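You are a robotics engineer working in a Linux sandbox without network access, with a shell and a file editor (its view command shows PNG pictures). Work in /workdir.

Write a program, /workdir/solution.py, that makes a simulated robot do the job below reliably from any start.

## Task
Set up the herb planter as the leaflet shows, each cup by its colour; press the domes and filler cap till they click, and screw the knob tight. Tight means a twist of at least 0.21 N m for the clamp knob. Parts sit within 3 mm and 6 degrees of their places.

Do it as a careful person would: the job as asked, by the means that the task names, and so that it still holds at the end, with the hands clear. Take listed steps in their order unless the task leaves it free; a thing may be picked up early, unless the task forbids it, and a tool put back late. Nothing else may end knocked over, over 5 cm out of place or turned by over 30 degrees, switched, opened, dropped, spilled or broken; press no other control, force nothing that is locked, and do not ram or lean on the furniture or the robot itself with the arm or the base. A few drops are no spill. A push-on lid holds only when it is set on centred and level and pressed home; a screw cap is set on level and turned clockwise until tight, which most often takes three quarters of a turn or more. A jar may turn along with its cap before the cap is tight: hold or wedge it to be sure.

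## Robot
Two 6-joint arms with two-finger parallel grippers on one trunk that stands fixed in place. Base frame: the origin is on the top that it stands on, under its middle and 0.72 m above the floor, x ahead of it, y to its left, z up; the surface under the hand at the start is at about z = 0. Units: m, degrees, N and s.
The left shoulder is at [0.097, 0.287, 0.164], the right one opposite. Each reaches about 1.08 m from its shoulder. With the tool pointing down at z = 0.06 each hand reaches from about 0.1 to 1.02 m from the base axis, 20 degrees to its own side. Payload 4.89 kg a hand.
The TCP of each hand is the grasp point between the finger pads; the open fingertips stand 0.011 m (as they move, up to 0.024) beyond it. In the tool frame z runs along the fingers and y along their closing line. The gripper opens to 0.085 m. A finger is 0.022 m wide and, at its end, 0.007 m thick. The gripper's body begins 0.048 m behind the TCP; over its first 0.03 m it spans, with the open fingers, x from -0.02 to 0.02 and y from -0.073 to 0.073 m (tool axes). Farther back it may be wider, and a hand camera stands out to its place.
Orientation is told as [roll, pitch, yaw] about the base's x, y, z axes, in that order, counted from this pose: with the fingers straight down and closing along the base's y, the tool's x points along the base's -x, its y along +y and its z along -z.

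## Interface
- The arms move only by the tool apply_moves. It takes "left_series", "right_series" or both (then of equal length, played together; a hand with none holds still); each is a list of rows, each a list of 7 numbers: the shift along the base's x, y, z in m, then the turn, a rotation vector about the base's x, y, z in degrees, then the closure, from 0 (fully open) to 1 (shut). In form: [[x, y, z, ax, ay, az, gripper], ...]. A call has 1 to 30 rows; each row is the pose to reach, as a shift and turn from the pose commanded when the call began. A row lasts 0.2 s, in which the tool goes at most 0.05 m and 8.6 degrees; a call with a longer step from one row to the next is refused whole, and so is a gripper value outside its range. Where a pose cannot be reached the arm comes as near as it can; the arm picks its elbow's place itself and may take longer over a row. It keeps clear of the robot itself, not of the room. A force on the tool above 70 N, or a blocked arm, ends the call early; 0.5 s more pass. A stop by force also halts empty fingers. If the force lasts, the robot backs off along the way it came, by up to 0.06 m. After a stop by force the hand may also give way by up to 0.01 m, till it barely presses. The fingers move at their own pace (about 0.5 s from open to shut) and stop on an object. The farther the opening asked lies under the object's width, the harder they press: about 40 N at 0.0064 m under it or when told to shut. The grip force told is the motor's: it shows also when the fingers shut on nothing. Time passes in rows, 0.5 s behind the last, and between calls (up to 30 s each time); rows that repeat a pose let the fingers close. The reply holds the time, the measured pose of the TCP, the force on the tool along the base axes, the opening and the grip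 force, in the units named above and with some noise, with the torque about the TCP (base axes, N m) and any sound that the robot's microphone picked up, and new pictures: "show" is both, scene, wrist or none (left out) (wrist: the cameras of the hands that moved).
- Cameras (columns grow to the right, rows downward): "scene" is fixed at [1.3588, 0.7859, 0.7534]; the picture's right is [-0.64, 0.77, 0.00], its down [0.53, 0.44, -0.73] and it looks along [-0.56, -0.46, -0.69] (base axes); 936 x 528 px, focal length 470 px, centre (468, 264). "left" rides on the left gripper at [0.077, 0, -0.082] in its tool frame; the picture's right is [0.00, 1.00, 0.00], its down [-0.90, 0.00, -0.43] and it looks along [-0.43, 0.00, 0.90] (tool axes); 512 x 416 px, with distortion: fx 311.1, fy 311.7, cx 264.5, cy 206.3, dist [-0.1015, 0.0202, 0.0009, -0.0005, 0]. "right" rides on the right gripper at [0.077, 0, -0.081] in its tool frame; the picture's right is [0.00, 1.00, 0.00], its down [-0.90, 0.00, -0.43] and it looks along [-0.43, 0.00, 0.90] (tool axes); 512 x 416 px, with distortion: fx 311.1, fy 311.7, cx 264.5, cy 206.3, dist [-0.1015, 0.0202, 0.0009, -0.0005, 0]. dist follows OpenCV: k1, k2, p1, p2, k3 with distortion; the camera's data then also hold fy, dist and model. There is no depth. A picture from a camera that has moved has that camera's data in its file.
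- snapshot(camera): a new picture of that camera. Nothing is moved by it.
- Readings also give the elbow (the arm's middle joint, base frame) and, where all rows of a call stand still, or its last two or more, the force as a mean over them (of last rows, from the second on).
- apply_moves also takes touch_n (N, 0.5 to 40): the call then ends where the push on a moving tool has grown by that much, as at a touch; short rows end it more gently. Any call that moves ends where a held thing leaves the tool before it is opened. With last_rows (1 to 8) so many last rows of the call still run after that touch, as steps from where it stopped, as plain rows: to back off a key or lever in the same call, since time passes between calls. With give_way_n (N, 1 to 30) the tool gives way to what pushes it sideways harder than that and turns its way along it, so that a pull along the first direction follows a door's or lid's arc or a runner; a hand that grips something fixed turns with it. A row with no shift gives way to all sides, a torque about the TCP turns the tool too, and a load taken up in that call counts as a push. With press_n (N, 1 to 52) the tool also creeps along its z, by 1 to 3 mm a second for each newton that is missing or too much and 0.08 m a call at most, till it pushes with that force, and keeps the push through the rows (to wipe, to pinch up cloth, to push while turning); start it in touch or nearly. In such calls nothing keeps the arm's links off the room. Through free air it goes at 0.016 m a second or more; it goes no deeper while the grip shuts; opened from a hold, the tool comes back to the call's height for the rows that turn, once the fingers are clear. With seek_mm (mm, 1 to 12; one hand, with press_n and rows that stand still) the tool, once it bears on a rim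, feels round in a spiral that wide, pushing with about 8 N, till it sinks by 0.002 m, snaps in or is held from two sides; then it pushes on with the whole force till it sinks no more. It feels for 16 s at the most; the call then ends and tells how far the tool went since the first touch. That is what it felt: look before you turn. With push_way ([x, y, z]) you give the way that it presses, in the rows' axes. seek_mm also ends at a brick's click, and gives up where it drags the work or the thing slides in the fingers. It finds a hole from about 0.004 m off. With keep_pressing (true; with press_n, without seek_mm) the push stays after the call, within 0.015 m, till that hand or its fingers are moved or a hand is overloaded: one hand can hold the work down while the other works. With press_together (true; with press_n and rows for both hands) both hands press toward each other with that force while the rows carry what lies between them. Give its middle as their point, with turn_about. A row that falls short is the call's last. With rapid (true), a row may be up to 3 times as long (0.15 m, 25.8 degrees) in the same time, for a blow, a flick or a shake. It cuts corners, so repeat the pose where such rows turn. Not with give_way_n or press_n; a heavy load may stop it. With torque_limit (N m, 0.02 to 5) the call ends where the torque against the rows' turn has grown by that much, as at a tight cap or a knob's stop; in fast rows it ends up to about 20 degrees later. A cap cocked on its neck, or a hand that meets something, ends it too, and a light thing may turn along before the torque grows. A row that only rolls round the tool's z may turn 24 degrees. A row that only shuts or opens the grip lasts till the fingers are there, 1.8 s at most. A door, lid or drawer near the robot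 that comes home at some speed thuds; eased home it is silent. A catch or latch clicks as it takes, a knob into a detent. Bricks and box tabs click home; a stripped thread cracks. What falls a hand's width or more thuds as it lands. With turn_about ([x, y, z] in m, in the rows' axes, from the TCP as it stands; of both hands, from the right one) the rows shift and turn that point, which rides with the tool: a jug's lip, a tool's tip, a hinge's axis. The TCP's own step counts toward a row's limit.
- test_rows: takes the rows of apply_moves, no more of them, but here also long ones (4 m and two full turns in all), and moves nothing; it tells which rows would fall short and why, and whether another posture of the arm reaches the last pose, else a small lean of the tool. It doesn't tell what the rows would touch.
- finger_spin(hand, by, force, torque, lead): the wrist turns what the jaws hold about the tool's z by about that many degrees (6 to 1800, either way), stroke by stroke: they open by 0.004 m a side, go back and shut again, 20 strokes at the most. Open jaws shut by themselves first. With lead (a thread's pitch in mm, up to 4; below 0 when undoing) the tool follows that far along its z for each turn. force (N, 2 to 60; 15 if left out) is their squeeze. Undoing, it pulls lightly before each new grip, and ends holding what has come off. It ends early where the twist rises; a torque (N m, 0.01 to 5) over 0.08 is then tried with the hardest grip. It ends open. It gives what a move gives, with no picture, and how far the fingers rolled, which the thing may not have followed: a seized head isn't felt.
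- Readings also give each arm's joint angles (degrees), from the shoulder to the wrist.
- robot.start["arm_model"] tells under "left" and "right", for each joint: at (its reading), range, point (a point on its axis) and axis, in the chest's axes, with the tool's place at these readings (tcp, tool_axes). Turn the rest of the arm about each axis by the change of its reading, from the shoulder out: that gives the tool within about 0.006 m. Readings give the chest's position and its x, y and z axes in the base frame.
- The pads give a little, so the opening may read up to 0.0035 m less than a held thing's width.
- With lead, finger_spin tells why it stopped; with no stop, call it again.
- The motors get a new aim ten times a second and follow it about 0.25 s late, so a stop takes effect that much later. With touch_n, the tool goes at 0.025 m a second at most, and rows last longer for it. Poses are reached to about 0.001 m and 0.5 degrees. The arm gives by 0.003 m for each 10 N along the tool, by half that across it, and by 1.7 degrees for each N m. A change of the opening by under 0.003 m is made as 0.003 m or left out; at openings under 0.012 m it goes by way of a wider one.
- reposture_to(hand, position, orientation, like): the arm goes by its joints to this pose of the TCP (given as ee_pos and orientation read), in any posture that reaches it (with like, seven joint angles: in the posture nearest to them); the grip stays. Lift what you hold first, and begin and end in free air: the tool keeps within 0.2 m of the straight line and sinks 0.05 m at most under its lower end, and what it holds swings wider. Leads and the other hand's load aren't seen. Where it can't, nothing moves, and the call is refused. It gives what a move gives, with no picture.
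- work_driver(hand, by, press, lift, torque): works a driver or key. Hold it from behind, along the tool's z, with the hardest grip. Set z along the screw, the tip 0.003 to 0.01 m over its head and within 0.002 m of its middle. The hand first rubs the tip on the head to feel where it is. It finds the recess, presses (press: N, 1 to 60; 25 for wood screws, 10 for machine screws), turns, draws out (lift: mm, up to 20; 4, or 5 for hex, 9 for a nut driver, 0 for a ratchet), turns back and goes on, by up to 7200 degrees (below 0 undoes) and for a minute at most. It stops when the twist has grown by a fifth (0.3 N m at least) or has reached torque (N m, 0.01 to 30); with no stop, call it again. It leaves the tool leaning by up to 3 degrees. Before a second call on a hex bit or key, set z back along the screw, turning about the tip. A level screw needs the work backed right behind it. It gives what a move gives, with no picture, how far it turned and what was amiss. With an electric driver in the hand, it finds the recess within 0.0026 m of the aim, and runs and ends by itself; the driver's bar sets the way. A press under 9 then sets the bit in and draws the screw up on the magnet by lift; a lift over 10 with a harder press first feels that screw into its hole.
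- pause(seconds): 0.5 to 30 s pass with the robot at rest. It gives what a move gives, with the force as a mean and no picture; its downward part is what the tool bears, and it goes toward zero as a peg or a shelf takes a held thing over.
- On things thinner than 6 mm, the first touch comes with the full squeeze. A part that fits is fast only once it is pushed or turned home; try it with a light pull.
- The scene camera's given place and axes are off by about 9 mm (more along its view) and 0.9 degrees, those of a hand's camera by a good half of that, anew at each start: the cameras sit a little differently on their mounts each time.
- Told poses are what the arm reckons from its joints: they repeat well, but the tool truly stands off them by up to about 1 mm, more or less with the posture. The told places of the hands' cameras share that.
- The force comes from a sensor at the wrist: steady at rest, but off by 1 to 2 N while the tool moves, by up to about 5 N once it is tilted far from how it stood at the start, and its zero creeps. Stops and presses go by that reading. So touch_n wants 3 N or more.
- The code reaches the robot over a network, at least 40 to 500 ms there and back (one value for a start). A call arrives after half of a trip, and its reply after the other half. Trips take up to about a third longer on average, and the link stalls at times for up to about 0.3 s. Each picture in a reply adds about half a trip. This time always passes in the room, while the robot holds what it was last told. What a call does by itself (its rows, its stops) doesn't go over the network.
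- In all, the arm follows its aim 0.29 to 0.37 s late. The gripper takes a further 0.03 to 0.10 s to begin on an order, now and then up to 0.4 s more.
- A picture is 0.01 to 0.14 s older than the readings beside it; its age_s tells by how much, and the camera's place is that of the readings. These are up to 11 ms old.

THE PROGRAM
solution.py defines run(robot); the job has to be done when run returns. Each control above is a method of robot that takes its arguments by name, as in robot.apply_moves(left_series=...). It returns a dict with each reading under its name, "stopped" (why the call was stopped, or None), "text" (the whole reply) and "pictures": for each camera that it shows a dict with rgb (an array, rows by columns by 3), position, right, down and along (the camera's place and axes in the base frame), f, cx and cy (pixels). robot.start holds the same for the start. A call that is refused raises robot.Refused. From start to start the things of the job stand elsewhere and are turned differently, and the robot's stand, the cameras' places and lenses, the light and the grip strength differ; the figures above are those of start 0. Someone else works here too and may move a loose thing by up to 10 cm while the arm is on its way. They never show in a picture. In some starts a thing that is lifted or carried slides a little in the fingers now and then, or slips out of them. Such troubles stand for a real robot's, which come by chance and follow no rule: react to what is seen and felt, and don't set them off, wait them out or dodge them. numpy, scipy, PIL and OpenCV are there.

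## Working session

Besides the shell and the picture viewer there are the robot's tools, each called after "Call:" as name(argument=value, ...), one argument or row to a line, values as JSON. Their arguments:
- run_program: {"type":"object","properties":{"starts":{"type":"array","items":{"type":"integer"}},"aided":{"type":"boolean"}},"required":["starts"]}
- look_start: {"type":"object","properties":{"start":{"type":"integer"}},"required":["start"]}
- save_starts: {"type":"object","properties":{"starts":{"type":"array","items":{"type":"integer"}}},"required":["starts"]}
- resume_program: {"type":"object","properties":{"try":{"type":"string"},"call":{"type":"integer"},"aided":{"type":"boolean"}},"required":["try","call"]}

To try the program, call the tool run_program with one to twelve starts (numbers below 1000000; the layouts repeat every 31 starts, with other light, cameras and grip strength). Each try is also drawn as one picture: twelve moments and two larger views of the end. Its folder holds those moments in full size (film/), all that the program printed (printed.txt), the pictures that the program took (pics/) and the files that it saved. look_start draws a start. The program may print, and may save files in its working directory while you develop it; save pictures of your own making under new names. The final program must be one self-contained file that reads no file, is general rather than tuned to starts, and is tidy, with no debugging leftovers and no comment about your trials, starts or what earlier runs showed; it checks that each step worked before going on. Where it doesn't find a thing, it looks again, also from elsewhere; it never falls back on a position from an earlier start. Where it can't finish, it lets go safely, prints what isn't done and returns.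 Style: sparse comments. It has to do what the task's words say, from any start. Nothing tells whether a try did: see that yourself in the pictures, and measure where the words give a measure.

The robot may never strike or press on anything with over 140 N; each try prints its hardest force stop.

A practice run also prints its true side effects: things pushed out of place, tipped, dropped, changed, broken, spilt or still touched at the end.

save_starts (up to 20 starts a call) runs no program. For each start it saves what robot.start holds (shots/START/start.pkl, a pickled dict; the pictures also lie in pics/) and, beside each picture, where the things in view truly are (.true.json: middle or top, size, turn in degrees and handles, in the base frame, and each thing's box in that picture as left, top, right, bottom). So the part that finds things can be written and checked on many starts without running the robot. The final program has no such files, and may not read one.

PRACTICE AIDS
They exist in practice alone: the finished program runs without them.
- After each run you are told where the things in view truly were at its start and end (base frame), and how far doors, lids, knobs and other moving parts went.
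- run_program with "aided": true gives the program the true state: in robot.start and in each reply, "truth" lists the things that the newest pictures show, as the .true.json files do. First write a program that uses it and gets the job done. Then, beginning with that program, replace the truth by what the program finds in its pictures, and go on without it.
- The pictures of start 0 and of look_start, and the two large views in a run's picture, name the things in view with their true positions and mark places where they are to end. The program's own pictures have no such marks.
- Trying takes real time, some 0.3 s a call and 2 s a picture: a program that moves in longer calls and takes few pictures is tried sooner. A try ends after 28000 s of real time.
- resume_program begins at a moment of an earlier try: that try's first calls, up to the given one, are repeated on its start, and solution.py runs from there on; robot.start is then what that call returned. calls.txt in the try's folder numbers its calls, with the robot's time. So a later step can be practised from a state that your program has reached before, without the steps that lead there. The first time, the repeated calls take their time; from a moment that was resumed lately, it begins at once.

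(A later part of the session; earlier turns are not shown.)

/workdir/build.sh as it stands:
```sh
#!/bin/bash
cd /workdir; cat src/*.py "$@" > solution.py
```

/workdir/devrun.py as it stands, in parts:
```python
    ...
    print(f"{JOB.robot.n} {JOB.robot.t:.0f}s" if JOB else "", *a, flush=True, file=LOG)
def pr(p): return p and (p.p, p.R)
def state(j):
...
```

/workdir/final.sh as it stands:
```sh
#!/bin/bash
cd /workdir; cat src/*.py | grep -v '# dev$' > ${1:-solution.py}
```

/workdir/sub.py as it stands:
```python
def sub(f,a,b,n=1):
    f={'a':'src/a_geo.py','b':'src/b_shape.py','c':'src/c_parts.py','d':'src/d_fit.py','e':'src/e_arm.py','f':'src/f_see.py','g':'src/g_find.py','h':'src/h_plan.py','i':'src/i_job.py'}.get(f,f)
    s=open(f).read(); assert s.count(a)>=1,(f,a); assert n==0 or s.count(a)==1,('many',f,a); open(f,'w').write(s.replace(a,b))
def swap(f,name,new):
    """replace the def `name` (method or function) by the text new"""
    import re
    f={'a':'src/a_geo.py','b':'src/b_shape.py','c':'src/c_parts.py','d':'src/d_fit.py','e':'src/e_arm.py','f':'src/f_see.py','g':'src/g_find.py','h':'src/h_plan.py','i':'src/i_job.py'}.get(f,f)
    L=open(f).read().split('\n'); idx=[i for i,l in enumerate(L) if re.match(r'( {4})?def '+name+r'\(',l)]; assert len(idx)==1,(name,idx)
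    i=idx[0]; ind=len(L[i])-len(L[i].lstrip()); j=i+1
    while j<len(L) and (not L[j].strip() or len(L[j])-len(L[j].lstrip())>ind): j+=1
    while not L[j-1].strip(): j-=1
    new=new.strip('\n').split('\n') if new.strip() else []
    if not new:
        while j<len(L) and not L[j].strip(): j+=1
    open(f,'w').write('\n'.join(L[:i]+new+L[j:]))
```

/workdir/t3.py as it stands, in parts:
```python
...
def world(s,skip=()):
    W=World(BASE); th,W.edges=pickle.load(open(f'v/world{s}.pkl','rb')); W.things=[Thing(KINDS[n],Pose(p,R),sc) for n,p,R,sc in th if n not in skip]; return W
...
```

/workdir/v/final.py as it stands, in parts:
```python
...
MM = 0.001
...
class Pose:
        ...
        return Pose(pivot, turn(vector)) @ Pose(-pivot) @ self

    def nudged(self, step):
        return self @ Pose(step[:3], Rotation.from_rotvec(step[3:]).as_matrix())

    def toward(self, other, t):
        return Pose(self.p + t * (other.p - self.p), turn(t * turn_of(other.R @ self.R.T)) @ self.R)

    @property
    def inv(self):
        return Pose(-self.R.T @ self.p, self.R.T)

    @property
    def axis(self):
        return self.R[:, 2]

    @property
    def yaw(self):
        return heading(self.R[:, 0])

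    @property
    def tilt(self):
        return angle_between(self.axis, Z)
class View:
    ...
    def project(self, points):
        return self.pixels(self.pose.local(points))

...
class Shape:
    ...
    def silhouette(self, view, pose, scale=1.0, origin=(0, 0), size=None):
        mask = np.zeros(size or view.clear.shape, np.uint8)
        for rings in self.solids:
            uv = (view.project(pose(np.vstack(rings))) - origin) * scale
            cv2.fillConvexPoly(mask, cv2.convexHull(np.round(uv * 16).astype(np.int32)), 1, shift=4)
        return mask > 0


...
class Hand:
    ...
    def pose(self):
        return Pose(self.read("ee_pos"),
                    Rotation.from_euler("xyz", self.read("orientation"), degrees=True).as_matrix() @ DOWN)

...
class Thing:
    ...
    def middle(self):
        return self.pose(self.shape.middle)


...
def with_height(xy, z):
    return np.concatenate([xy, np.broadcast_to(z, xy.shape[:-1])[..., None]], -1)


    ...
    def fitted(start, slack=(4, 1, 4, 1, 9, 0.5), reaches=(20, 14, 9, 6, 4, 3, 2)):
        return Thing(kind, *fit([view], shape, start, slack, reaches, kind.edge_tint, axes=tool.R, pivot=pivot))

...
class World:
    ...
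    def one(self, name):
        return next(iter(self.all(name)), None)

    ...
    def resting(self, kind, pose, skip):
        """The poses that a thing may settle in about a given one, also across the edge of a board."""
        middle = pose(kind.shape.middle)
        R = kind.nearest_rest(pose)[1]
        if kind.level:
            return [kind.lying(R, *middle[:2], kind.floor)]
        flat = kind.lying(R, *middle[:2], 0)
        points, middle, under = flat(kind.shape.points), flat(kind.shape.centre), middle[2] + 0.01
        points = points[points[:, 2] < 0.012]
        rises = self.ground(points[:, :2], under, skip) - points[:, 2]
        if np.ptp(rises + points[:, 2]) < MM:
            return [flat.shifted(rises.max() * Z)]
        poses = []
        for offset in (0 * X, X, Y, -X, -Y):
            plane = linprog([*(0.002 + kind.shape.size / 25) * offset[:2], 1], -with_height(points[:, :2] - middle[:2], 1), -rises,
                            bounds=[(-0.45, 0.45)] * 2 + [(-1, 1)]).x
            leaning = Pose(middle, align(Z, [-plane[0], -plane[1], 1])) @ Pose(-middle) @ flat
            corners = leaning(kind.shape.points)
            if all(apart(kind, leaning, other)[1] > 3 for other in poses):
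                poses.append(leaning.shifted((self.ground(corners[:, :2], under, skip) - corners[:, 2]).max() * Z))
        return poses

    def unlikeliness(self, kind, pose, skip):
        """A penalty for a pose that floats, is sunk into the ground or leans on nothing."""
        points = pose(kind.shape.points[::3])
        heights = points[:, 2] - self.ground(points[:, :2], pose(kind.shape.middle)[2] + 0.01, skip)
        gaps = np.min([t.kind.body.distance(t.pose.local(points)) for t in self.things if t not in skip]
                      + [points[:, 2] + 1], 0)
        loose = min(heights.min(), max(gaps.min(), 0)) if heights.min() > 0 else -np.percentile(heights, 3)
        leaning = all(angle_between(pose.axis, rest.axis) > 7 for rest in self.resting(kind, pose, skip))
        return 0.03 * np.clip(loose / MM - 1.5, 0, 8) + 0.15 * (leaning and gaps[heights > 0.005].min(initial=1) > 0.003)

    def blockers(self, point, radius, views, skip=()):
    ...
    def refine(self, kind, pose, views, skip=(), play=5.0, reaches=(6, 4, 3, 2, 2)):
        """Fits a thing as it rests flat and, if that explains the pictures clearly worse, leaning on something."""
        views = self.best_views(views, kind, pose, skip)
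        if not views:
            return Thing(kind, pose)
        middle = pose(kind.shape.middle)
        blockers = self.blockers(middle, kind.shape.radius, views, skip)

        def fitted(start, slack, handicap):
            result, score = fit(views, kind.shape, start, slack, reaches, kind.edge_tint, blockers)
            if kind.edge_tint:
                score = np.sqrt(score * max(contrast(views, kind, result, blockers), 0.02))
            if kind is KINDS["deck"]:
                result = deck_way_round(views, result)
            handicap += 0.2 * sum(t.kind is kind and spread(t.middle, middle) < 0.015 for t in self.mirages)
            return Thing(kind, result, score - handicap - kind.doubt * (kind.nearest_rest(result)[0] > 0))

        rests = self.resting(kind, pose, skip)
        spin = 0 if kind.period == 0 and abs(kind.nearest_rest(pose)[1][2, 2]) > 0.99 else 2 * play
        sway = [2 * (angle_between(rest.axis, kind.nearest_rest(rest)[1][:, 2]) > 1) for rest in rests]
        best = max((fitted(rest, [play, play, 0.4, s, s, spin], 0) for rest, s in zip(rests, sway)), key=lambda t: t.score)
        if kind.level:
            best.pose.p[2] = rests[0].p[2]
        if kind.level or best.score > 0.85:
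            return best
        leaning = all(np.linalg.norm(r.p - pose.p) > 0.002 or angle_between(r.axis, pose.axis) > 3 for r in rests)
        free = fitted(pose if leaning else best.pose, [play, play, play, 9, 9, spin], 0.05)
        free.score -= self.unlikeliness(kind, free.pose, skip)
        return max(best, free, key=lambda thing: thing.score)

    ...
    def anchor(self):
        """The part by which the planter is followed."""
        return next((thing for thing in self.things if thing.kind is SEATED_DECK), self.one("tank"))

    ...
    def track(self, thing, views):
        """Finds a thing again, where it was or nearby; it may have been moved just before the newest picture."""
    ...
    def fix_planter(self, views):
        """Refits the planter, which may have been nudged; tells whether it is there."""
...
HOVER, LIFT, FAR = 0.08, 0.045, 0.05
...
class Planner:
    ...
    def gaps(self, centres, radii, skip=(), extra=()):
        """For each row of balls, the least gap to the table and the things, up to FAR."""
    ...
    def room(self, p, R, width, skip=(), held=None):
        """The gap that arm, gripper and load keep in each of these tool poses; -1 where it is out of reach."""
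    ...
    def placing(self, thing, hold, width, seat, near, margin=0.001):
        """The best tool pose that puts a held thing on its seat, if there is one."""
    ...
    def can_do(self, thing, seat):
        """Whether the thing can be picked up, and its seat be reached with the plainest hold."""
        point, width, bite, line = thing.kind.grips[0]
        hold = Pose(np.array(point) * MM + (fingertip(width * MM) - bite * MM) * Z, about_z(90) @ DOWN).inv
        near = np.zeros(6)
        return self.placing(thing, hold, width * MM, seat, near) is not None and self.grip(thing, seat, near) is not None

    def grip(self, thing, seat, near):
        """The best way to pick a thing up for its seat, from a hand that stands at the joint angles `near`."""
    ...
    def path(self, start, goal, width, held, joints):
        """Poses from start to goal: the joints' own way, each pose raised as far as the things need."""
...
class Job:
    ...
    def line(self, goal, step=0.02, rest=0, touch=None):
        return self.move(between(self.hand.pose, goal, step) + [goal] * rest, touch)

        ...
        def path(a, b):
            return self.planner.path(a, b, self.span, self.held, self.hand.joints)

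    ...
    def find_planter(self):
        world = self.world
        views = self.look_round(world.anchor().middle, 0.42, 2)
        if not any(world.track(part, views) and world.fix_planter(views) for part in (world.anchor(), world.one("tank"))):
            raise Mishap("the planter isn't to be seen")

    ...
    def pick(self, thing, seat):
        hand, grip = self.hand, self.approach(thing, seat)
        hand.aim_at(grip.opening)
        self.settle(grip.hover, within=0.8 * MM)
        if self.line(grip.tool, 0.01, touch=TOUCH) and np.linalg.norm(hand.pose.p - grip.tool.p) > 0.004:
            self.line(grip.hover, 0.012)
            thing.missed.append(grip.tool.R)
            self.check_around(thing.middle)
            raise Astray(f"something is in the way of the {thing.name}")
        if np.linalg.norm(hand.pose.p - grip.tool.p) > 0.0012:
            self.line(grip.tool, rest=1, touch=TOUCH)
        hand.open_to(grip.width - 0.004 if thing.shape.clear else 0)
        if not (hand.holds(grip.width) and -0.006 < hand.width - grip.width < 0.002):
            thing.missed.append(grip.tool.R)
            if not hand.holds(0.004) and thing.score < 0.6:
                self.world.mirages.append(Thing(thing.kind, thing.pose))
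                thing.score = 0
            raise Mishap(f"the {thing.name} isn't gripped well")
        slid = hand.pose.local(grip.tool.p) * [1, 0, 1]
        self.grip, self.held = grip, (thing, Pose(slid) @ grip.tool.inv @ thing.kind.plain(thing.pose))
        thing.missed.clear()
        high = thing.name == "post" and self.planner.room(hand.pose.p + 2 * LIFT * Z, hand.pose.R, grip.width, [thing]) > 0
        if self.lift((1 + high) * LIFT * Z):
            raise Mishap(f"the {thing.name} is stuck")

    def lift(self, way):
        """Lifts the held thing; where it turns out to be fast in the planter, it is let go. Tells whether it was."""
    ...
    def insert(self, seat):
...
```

```bash
cd /workdir && cat src/b_shape.py; sed -n 1,54p src/c_parts.py; cat src/f_see.py
```

```text
# ---------------------------------------------------------------- shapes (mm)

def rectangle(x0, x1, y0, y1, z):
    return np.array([[x0, y0, z], [x1, y0, z], [x1, y1, z], [x0, y1, z]], float) * MM


def circle(radius, z, x=0.0, y=0.0, n=36):
    a = np.arange(n) * 2 * np.pi / n
    return np.c_[x + radius * np.cos(a), y + radius * np.sin(a), np.full(n, z)] * MM


def box(x0, x1, y0, y1, z0, z1):
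    return [rectangle(x0, x1, y0, y1, z0), rectangle(x0, x1, y0, y1, z1)]


def rounded(x0, x1, y0, y1, z0, z1, r):
    rings = []
    for z, out in ((z0, 0.02), (z0 + 0.3 * r, 0.7), (z0 + r, 1), (z1 - r, 1), (z1 - 0.3 * r, 0.7), (z1, 0.02)):
        a = np.radians(np.add.outer([180, 270, 0, 90], [0, 45, 90]).ravel())
        centres = np.repeat(rectangle(x0 + r, x1 - r, y0 + r, y1 - r, z), 3, 0)
        rings.append(centres + np.c_[np.cos(a), np.sin(a), 0 * a] * r * out * MM)
    return rings


def square(half, z0, z1, x=0.0, y=0.0):
    return box(x - half, x + half, y - half, y + half, z0, z1)


def lathe(*profile, x=0.0, y=0.0):
    return [circle(radius, z, x, y) for radius, z in profile]


class Shape:
    """Convex solids, each a stack of rings, with points along their edges (at `most` so many on one edge).

    marks: counterclockwise outlines on faces, or seen through a clear shape; holes: lower and upper rings of through holes;
    mouth: the half-widths and height of an opening through which the inside is seen."""

    def __init__(self, solids, marks=(), step=3.0, most=999, holes=(), mouth=None, clear=False):
        self.solids, self.mouth, self.clear, self.planes, edges = solids, mouth, clear, [], []
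        for rings in solids:
            walls = []
            for low, high in zip(rings, rings[1:]):
                n = np.cross(np.roll(low, -1, 0) - low, high - low)
                walls.append(n / np.linalg.norm(n, axis=1, keepdims=True))
                edges += zip(low, high, walls[-1], np.roll(walls[-1], 1, 0))
            faces = [np.tile(-Z, (len(rings[0]), 1))] + walls + [np.tile(Z, (len(rings[0]), 1))]
            for ring, below, above in zip(rings, faces, faces[1:]):
                edges += zip(ring, np.roll(ring, -1, 0), below, above)
            bevels = [unit(a + b) for _, _, a, b in edges[-12:]] if len(rings[0]) == 4 else []
            normals = np.vstack(walls + bevels + [-Z, Z])
            self.planes.append((normals, (np.vstack(rings) @ normals.T).max(0)))
        solid_edges = len(edges)
        marks = [(ring, unit(np.cross(ring, np.roll(ring, -1, 0)).sum(0))) for ring in marks]
        for ring, normal in marks + [(ring, 0 * Z) for hole in holes for ring in hole]:
            edges += [(a, b, normal, normal) for a, b in zip(ring, np.roll(ring, -1, 0))]
        start, end, first, second = map(np.array, zip(*edges))
        counts = self.counts(np.minimum(np.linalg.norm(end - start, axis=1) / (step * MM), most))
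        owner = np.repeat(np.arange(len(edges)), counts)
        along = np.concatenate([(np.arange(c) + 0.5) / c for c in counts])
        self.tangents = (end - start)[owner]
        self.points = start[owner] + self.tangents * along[:, None]
        self.tangents /= np.linalg.norm(self.tangents, axis=1, keepdims=True)
        self.first, self.second = first[owner], second[owner]
        self.holes, self.rims = holes and Shape(holes), np.flatnonzero(~self.first.any(1))
        self.sharp = (np.sum(self.first * self.second, 1) < 0.5) | (owner >= solid_edges)
        self.outward = (self.first + self.second)[owner < solid_edges]
        self.outward /= np.linalg.norm(self.outward, axis=1, keepdims=True)
        self.corners = np.vstack([np.vstack(rings) for rings in solids])
        self.middle = (self.corners.min(0) + self.corners.max(0)) / 2
        self.centre = np.average([np.vstack(rings).mean(0) for rings in solids], 0,
                                 [ConvexHull(np.vstack(rings)).volume for rings in solids])
        self.outline = self.points[np.random.default_rng(0).permutation(len(self.points))[:70]]
        self.size = np.ptp(self.corners, axis=0).max()
        self.radius = np.linalg.norm(self.corners - self.middle, axis=1).max()

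    @staticmethod
    def counts(lengths):
        return np.maximum(1, np.round(lengths)).astype(int)

    def distance(self, points):
        """How far points lie outside the solids (a lower bound; negative inside)."""
        return np.min([(points @ normals.T - offsets).max(-1) for normals, offsets in self.planes], 0)

    def probes(self, depth, count=110):
        """Points a little inside and a little outside the edges."""
        edge = self.points[:len(self.outward)]
        inside, outside = edge - depth * self.outward, edge + 1.6 * depth * self.outward
        outside = outside[self.distance(outside) > 0.5 * depth]
        return [p[np.random.default_rng(0).permutation(len(p))[:count]] for p in (inside, outside)]

    def crossings(self, points, eye):
        """Whether the line of sight meets the shape before, and behind, each point."""
        d = eye - points
        d /= np.linalg.norm(d, axis=1, keepdims=True)
        before, behind = np.zeros((2, len(points)), bool)
        for normals, offsets in self.planes:
            rate = d @ normals.T
            rate[np.abs(rate) < 1e-9] = 1e-9
            t = (offsets - 0.25 * MM - points @ normals.T) / rate
            enter, leave = np.where(rate < 0, t, -9).max(1), np.where(rate > 0, t, 9).min(1)
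            before |= leave > np.maximum(enter, 0)
            behind |= leave > enter
        return before, behind

    def visible(self, eye):
        """Indices of the edge points seen from eye, and which of them lie on the outline."""
        d = eye - self.points
        a, b = np.sum(d * self.first, 1) > 0, np.sum(d * self.second, 1) > 0
        index = np.flatnonzero((a ^ b) | (a & b & self.sharp))
        hidden, backed = self.crossings(self.points[index], eye)
        if self.mouth is not None:
            limit, points = np.array(self.mouth) * MM, self.points[index]
            through = points + d[index] * ((limit[2] - points[:, 2]) / d[index, 2])[:, None]
            hidden &= ~((np.abs(points) < limit).all(1) & (np.abs(through) < limit)[:, :2].all(1))
        index, outline = index[~hidden], ((a ^ b)[index] & ~backed)[~hidden]
        through = self.rims
        if self.holes:
            rims = self.points[through]
            across = 1.96 * (self.holes.middle[2] - rims[:, 2]) / d[through, 2]
            through = through[self.holes.distance(rims + d[through] * across[:, None]) < 0]
        elif self.clear:
            through = np.arange(len(self.outward), len(self.points))
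            through = through[np.sum(d[through] * np.cross(self.tangents[through], Z), 1) * d[through, 2] < 0]
        return np.r_[index, through], np.r_[outline, through < 0]

    def silhouette(self, view, pose, scale=1.0, origin=(0, 0), size=None):
        mask = np.zeros(size or view.clear.shape, np.uint8)
        for rings in self.solids:
            uv = (view.project(pose(np.vstack(rings))) - origin) * scale
            cv2.fillConvexPoly(mask, cv2.convexHull(np.round(uv * 16).astype(np.int32)), 1, shift=4)
        return mask > 0


# ---------------------------------------------------------------- the kit (mm; origin under each part)

PUMP_SEAT = (-28, 18, 5)
SOCKET, POST_HOLDER = (0, 87, 20), (88, -26.5, 8)
DECK_SEAT, DECK_THICK = 72, 5
STICK_HOLE, FILLER_HOLE = (-34, -44), (34, -38)
CUP_HOLES = {"blue": (-88, 32), "orange": (88, 32), "yellow": (88, -32), "purple": (-88, -32)}


def bracket(side):
    outline = [(11.7, 20.1), (26.1, 20.1), (26.1, -20.1), (11.7, -20.1),
               (11.7, -16.4), (22.4, -16.4), (22.4, 16.4), (11.7, 16.4)]
    return np.array([[PUMP_SEAT[0] + side * x, PUMP_SEAT[1] + y, 14.5] for x, y in outline[::-side]]) * MM


def grille(side):
    return rectangle(-13.7, 13.7, 10.7, 27, 16.2)[:, [0, 2, 1]] * [-side, side, 1]


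def walls(thick, top):
    return [box(-130, 130, 70 - thick, 70, 0, top), box(-130, 130, -70, thick - 70, 0, top),
            box(130 - thick, 130, -70, 70, 0, top), box(-130, thick - 130, -70, 70, 0, top)]


TANK = Shape([rounded(-130, 130, -70, 70, 0.3, 82, 4.4), box(-17, 17, 69, 104, 0, 60)],
             [rectangle(-10.3, 10.3, 76.7, 97.3, 60), bracket(-1), bracket(1)], mouth=(120, 60, 78))
DECK = Shape([box(-125.2, 125.2, -65, 65, 1, DECK_THICK), box(-5.5, 5.5, -19, 30, DECK_THICK, 29)],
             holes=[[circle(radius, z, *place, n=n) for z in (-0.2, DECK_THICK - 0.2)] for radius, place, n in
                    [(4.4, STICK_HOLE, 16), (10.7, FILLER_HOLE, 24), *[(16.8, p, 36) for p in CUP_HOLES.values()]]])
LAMP = Shape([rounded(-99.6, 99.6, -110.2, -62.1, 0.9, 18.5, 2.3), box(-12, 12, -62.1, -17, 0.6, 18.3),
              square(17, 0.6, 18.3)], holes=[square(7.5, 0.6, 18.3)], step=2, most=25)
POST = Shape([square(10, 0, 170), square(7, 170, 184) + square(5.5, 184, 187)[1:],
              [circle(radius, z, n=16) for radius, z in ((3.8, 187), (3.8, 198.3), (3.1, 199.8))]],
             [rectangle(-7, 7, -7, 7, 184)], step=1.5, most=14)
PUMP = Shape([rounded(-21.9, 21.9, -15.9, 15.9, 0, 34, 2.9), lathe((5.8, 34), (5.8, 58))],
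             [circle(3.9, 58, n=12), grille(1), grille(-1)], 2)
CUP = Shape([lathe((13, 0), (16.5, 40.3)), lathe((22, 40.3), (22, 49.5)), lathe((17.8, 49.5), (17.8, 56.4))],
            [circle(14.1, 56.4)])
PELLET = Shape([lathe((10.2, 0), (12.8, 61.8))], [circle(3.5, 61.8, n=12)], 2)
DOME = Shape([lathe((21.3, 0), (21.3, 24.5), (20, 29.9), (15.9, 33.8), (10.6, 35.4))], [circle(18.9, 0)], clear=True)
STICK = Shape([lathe((2.6, 0), (4, 4), (4, 49.7)), lathe((8.7, 49.7), (8.7, 65.7), (7.7, 66.7))], step=2)
CAP = Shape([lathe((8.2, 0), (10.2, 3), (10.7, 6), (10.7, 9.4)), lathe((13.9, 9.4), (13.9, 22.7), (12.7, 23.9))],
            [circle(13.9, 22.7), circle(12.7, 23.9)], 2)
KNOB = Shape([lathe((14.4, 0), (15, 15.2), (12.1, 20))], [circle(12.1, 20)], 2)
TRAY = Shape([box(-135, 135, -150, 150, 0, 8), box(-125, 125, -58, -18, 8, 24), square(15, 8, 38, 33, 112)],
             [circle(11.4, 24, x, -38, n=16) for x in (-99, -33, 33, 99)], step=5)
STAND = Shape([box(-135, 135, -150, 150, 0, 8), square(20, 8, 38, *POST_HOLDER[:2])], step=5)
LEAFLET_TOP = np.array([0, 153, 264.3]) * MM
LEAFLET = Shape([[rectangle(-211, 211, 0, 3, 0), rectangle(-211, 211, -1.5, 1.5, 0) + LEAFLET_TOP],
                 box(-211, 211, 3, 193, 0, 3)], step=7)
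TANK_WALLS = Shape(walls(8, 72) + walls(3.8, 81) + [box(-130, 130, -70, 70, 0, 4), box(-17, 17, 69, 104, 0, 60),
                                                    box(-54, -2, -2, 38, 4, 14.4)], step=50)


# ---------------------------------------------------------------- camera calibration

def landmarks(view, sift):
    grey = cv2.cvtColor(view.rgb.astype(np.uint8), cv2.COLOR_RGB2GRAY)
    keys, codes = sift.detectAndCompute(grey, cv2.erode((view.clear * 255).astype(np.uint8), np.ones((13, 13))))
    if len(keys) < 2:
        return None
    return view.rays([k.pt for k in keys]) @ view.pose.R, codes


def calibrate(views):
    """The camera's true seat on the hand: the one under which rays to the same landmark meet."""
    sift = cv2.SIFT_create(700, 3, 0.012, 10, 1.6, True)
    seen = [(v.told, *m) for v in views for m in [landmarks(v, sift)] if m]
    pairs = [(i, j, seen[i][1][m.queryIdx], seen[j][1][m.trainIdx])
             for i in range(len(seen)) for j in range(i) if 0.03 < spread(seen[i][0].p, seen[j][0].p) < 0.5
             for m, n in cv2.BFMatcher().knnMatch(seen[i][2], seen[j][2], k=2) if m.distance < 0.72 * n.distance]
    first, second, ray_a, ray_b = map(np.array, zip(*pairs))

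    def misses(x):
        cameras = [told.nudged(x) for told, _, _ in seen]
        p, R = np.array([c.p for c in cameras]), np.array([c.R for c in cameras])
        a, b = np.einsum("nij,nj->ni", R[first], ray_a), np.einsum("nij,nj->ni", R[second], ray_b)
        across_a, across_b = np.cross(p[first] - p[second], a), np.cross(p[first] - p[second], b)
        return views[0].focal[0] * np.sum(across_a * b, 1) / np.sqrt(np.sum(across_a ** 2 + across_b ** 2, 1))

    x, slack = np.zeros(6), np.r_[[6 * MM] * 3, np.radians([0.7] * 3)]
    for scale in (6, 4, 2.5, 1.5, 1, 0.7, 0.5):
        x = x + solve(lambda d: misses(x + d), np.ones(len(first)), slack, -x, scale)
    return Pose().nudged(x)


def table_grey(views):
    pixels = np.vstack([v.smooth[v.clear > 0][::23] for v in views]) + 4
    features = np.c_[np.log(pixels[:, [0, 2]] / pixels[:, 1:2]), np.log(pixels[:, 1])]
    mode = np.array([-0.04, -0.03, 4.7])
    for width in (0.15, 0.1, 0.07, 0.05, 0.04, 0.04):
        weights = np.exp(-0.5 * np.sum(((features - mode) / [width, width, 6 * width]) ** 2, 1))
        mode = weights @ features / weights.sum()
    return np.exp([mode[0], 0, mode[1]] + mode[2])
```

```bash
cd /workdir && grep -n "silhouette(" src/*.py *.py | grep -v "^solution" | cut -c1-160 | head -20; cat > v/e1.py <<'E'
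import sys; sys.path.insert(0,'/workdir')
from sub import *
sub('b','''    marks: counterclockwise outlines on faces, or seen through a clear shape; holes: lower and upper rings of through holes;
''','''    marks: counterclockwise outlines on faces, or seen through a clear shape;
    holes: the lower and upper rings of through holes;
''')
sub('b','''    def silhouette(self, view, pose, scale=1.0, origin=(0, 0), size=None):
        mask = np.zeros(size or view.clear.shape, np.uint8)
        for rings in self.solids:
            uv = (view.project(pose(np.vstack(rings))) - origin) * scale
''','''    def silhouette(self, view, pose):
        mask = np.zeros_like(view.clear)
        for rings in self.solids:
            uv = view.project(pose(np.vstack(rings)))
''')
sub('b','''        counts = self.counts(np.minimum(np.linalg.norm(end - start, axis=1) / (step * MM), most))
''','''        counts = np.round(np.linalg.norm(end - start, axis=1) / (step * MM)).clip(1, most).astype(int)
''')
sub('b','''    @staticmethod
    def counts(lengths):
        return np.maximum(1, np.round(lengths)).astype(int)

''','')
sub('g','''        poses = []
        for offset in (0 * X, X, Y, -X, -Y):
            plane = linprog([*(0.002 + kind.shape.size / 25) * offset[:2], 1], -with_height(points[:, :2] - middle[:2], 1), -rises,
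''','''        poses = []
        for offset in (0.002 + kind.shape.size / 25) * np.array([0 * X, X, Y, -X, -Y]):
            plane = linprog(offset + Z, -with_height(points[:, :2] - middle[:2], 1), -rises,
''')
sub('g','''        return 0.03 * np.clip(loose / MM - 1.5, 0, 8) + 0.15 * (leaning and gaps[heights > 0.005].min(initial=1) > 0.003)
''','''        unpropped = leaning and gaps[heights > 0.005].min(initial=1) > 0.003
        return 0.03 * np.clip(loose / MM - 1.5, 0, 8) + 0.15 * unpropped
''')
sub('g','''        best = max((fitted(rest, [play, play, 0.4, s, s, spin], 0) for rest, s in zip(rests, sway)), key=lambda t: t.score)
''','''        best = max((fitted(rest, [play, play, 0.4, s, s, spin], 0) for rest, s in zip(rests, sway)),
                   key=lambda thing: thing.score)
''')
sub('h','''        return self.placing(thing, hold, width * MM, seat, near) is not None and self.grip(thing, seat, near) is not None
''','''        return bool(self.placing(thing, hold, width * MM, seat, near) and self.grip(thing, seat, near))
''')
sub('i','''        if not any(world.track(part, views) and world.fix_planter(views) for part in (world.anchor(), world.one("tank"))):
''','''        parts = world.anchor(), world.one("tank")
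        if not any(world.track(part, views) and world.fix_planter(views) for part in parts):
''')
sub('i','''        high = thing.name == "post" and self.planner.room(hand.pose.p + 2 * LIFT * Z, hand.pose.R, grip.width, [thing]) > 0
        if self.lift((1 + high) * LIFT * Z):
''','''        headroom = self.planner.room(hand.pose.p + 2 * LIFT * Z, hand.pose.R, grip.width, [thing])[0]
        if self.lift((2 if thing.name == "post" and headroom > 0 else 1) * LIFT * Z):
''')
sub('e','''    @property
    def said(self):
        """The lines of the last reply that aren't readings."""
        return " ".join(line for line in self.reading["text"].splitlines()
                        if not line.startswith(("left", "right", "chest", "time_s")))

''','')
sub('/workdir/devrun.py','def pr(p):','''Hand.said = property(lambda self: " ".join(line for line in self.reading["text"].splitlines() if not line.startswith(("left", "right", "chest", "time_s"))))
def pr(p):''')
E
python v/e1.py; ./final.sh v/final.py; python undefined.py v/final.py; ./build.sh devrun.py; cat tfind.py | head -30; python tfind.py 3 8 2>&1 | tail
```

```text
src/b_shape.py:129:    def silhouette(self, view, pose, scale=1.0, origin=(0, 0), size=None):
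src/i_job.py:106:        view.cover(fingers(self.hand.width).silhouette(view, self.hand.pose), 4)
src/i_job.py:109:            view.cover(self.held[0].shape.silhouette(view, self.held[0].pose), 3)
src/i_job.py:150:                view.cover(fingers(FULL_OPENING).silhouette(view, pose), 4 if self.mount else 30)
dev.py:79:        v=View(p,m); v.cover(fingers(p['w']).silhouette(v,Pose(p['ee'],p['R'])),4); vs.append(v)
expbase.py:16:        v=View(p,MOUNT); m=fingers(s.h.width).silhouette(v,s.h.pose)
lk.py:4:    v=View(d['pic'],Pose(*s['mount']),s['grey']); T=Pose(d['ee'],d['R']); v.cover(fingers(d['w']).silhouette(v,T),4)
sv2.py:8:            d=pickle.load(open(f,'rb')); v=View(d['pic'],Pose(*st['mount']),st['grey']); v.cover(fingers(d['w']).silhouette(v,Pose(d['ee'],d['R'])),4);
undefined set()
unused {'run'}
unused attrs set()
long []
exec(open('dev.py').read())
import time
BASE=np.array([.06,.42,.164])
def detect(s):
    vs=survey(s); W=World(BASE); W.map_table(vs); t=time.time()
    W.complete(vs,['tank','tray']); dz=W.height_error(vs)
    for v in vs: v.pose=v.pose@Pose(dz*CAMERA.R[2])
    W.things=[W.refine(t.kind,t.pose,vs,[t]) for t in W.things]
    W.complete(vs,KINDS)
    return vs,W,dz,time.time()-t
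if __name__=='__main__':
  for s in map(int,sys.argv[1:]):
    vs,W,dz,dt=detect(s); out=[f'{s} dz{dz*1e3:.1f} {dt:.0f}s']
    out+=[f'{n}:MISSING' for n,k in KINDS.items() if len(W.all(n))<k.count]
    out+=[f'{t.name}:{t.score:.2f}' for t in W.things if t.score<.45]+[f'post{t.score:.2f}' for t in W.all('post')]
    out+=[f'{t.name}:tilt{t.pose.tilt:.0f}' for t in W.things if t.name in('cap','knob','dome') and t.pose.tilt>25]
    for t in truth(s):
        n=NAMES[t['name']][0]; c=W.all(n)
        if not c: continue
        x=min(c,key=lambda x:np.linalg.norm(x.middle-t['centre'])); d=(x.middle-t['centre'])*1000
        dy=wrap(x.pose.yaw-t['yaw'],x.kind.period) if x.kind.period else 0
        if np.abs(d).max()>3.2 or abs(x.pose.tilt-t['tilt'])>6 or abs(dy)>3: out.append(f"[{n} {d.round().astype(int)} t{x.pose.tilt:.0f}/{t['tilt']} y{dy:.0f} {x.score:.2f}]")
    print(*out,flush=True)
    pickle.dump(([(x.name,x.pose.p,x.pose.R,x.score) for x in W.things],W.edges),open(f'v/world{s}.pkl','wb'))
3 dz1.2 27s post0.67
8 dz-0.1 26s post0.70
```

```bash
cd /workdir && rm -rf src_024 && cp -r src src_024 && df -h . | tail -1 && du -sh runs
```

```text
/dev/vda        252G  9.5G   72G  12% /
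7.8G	runs
```

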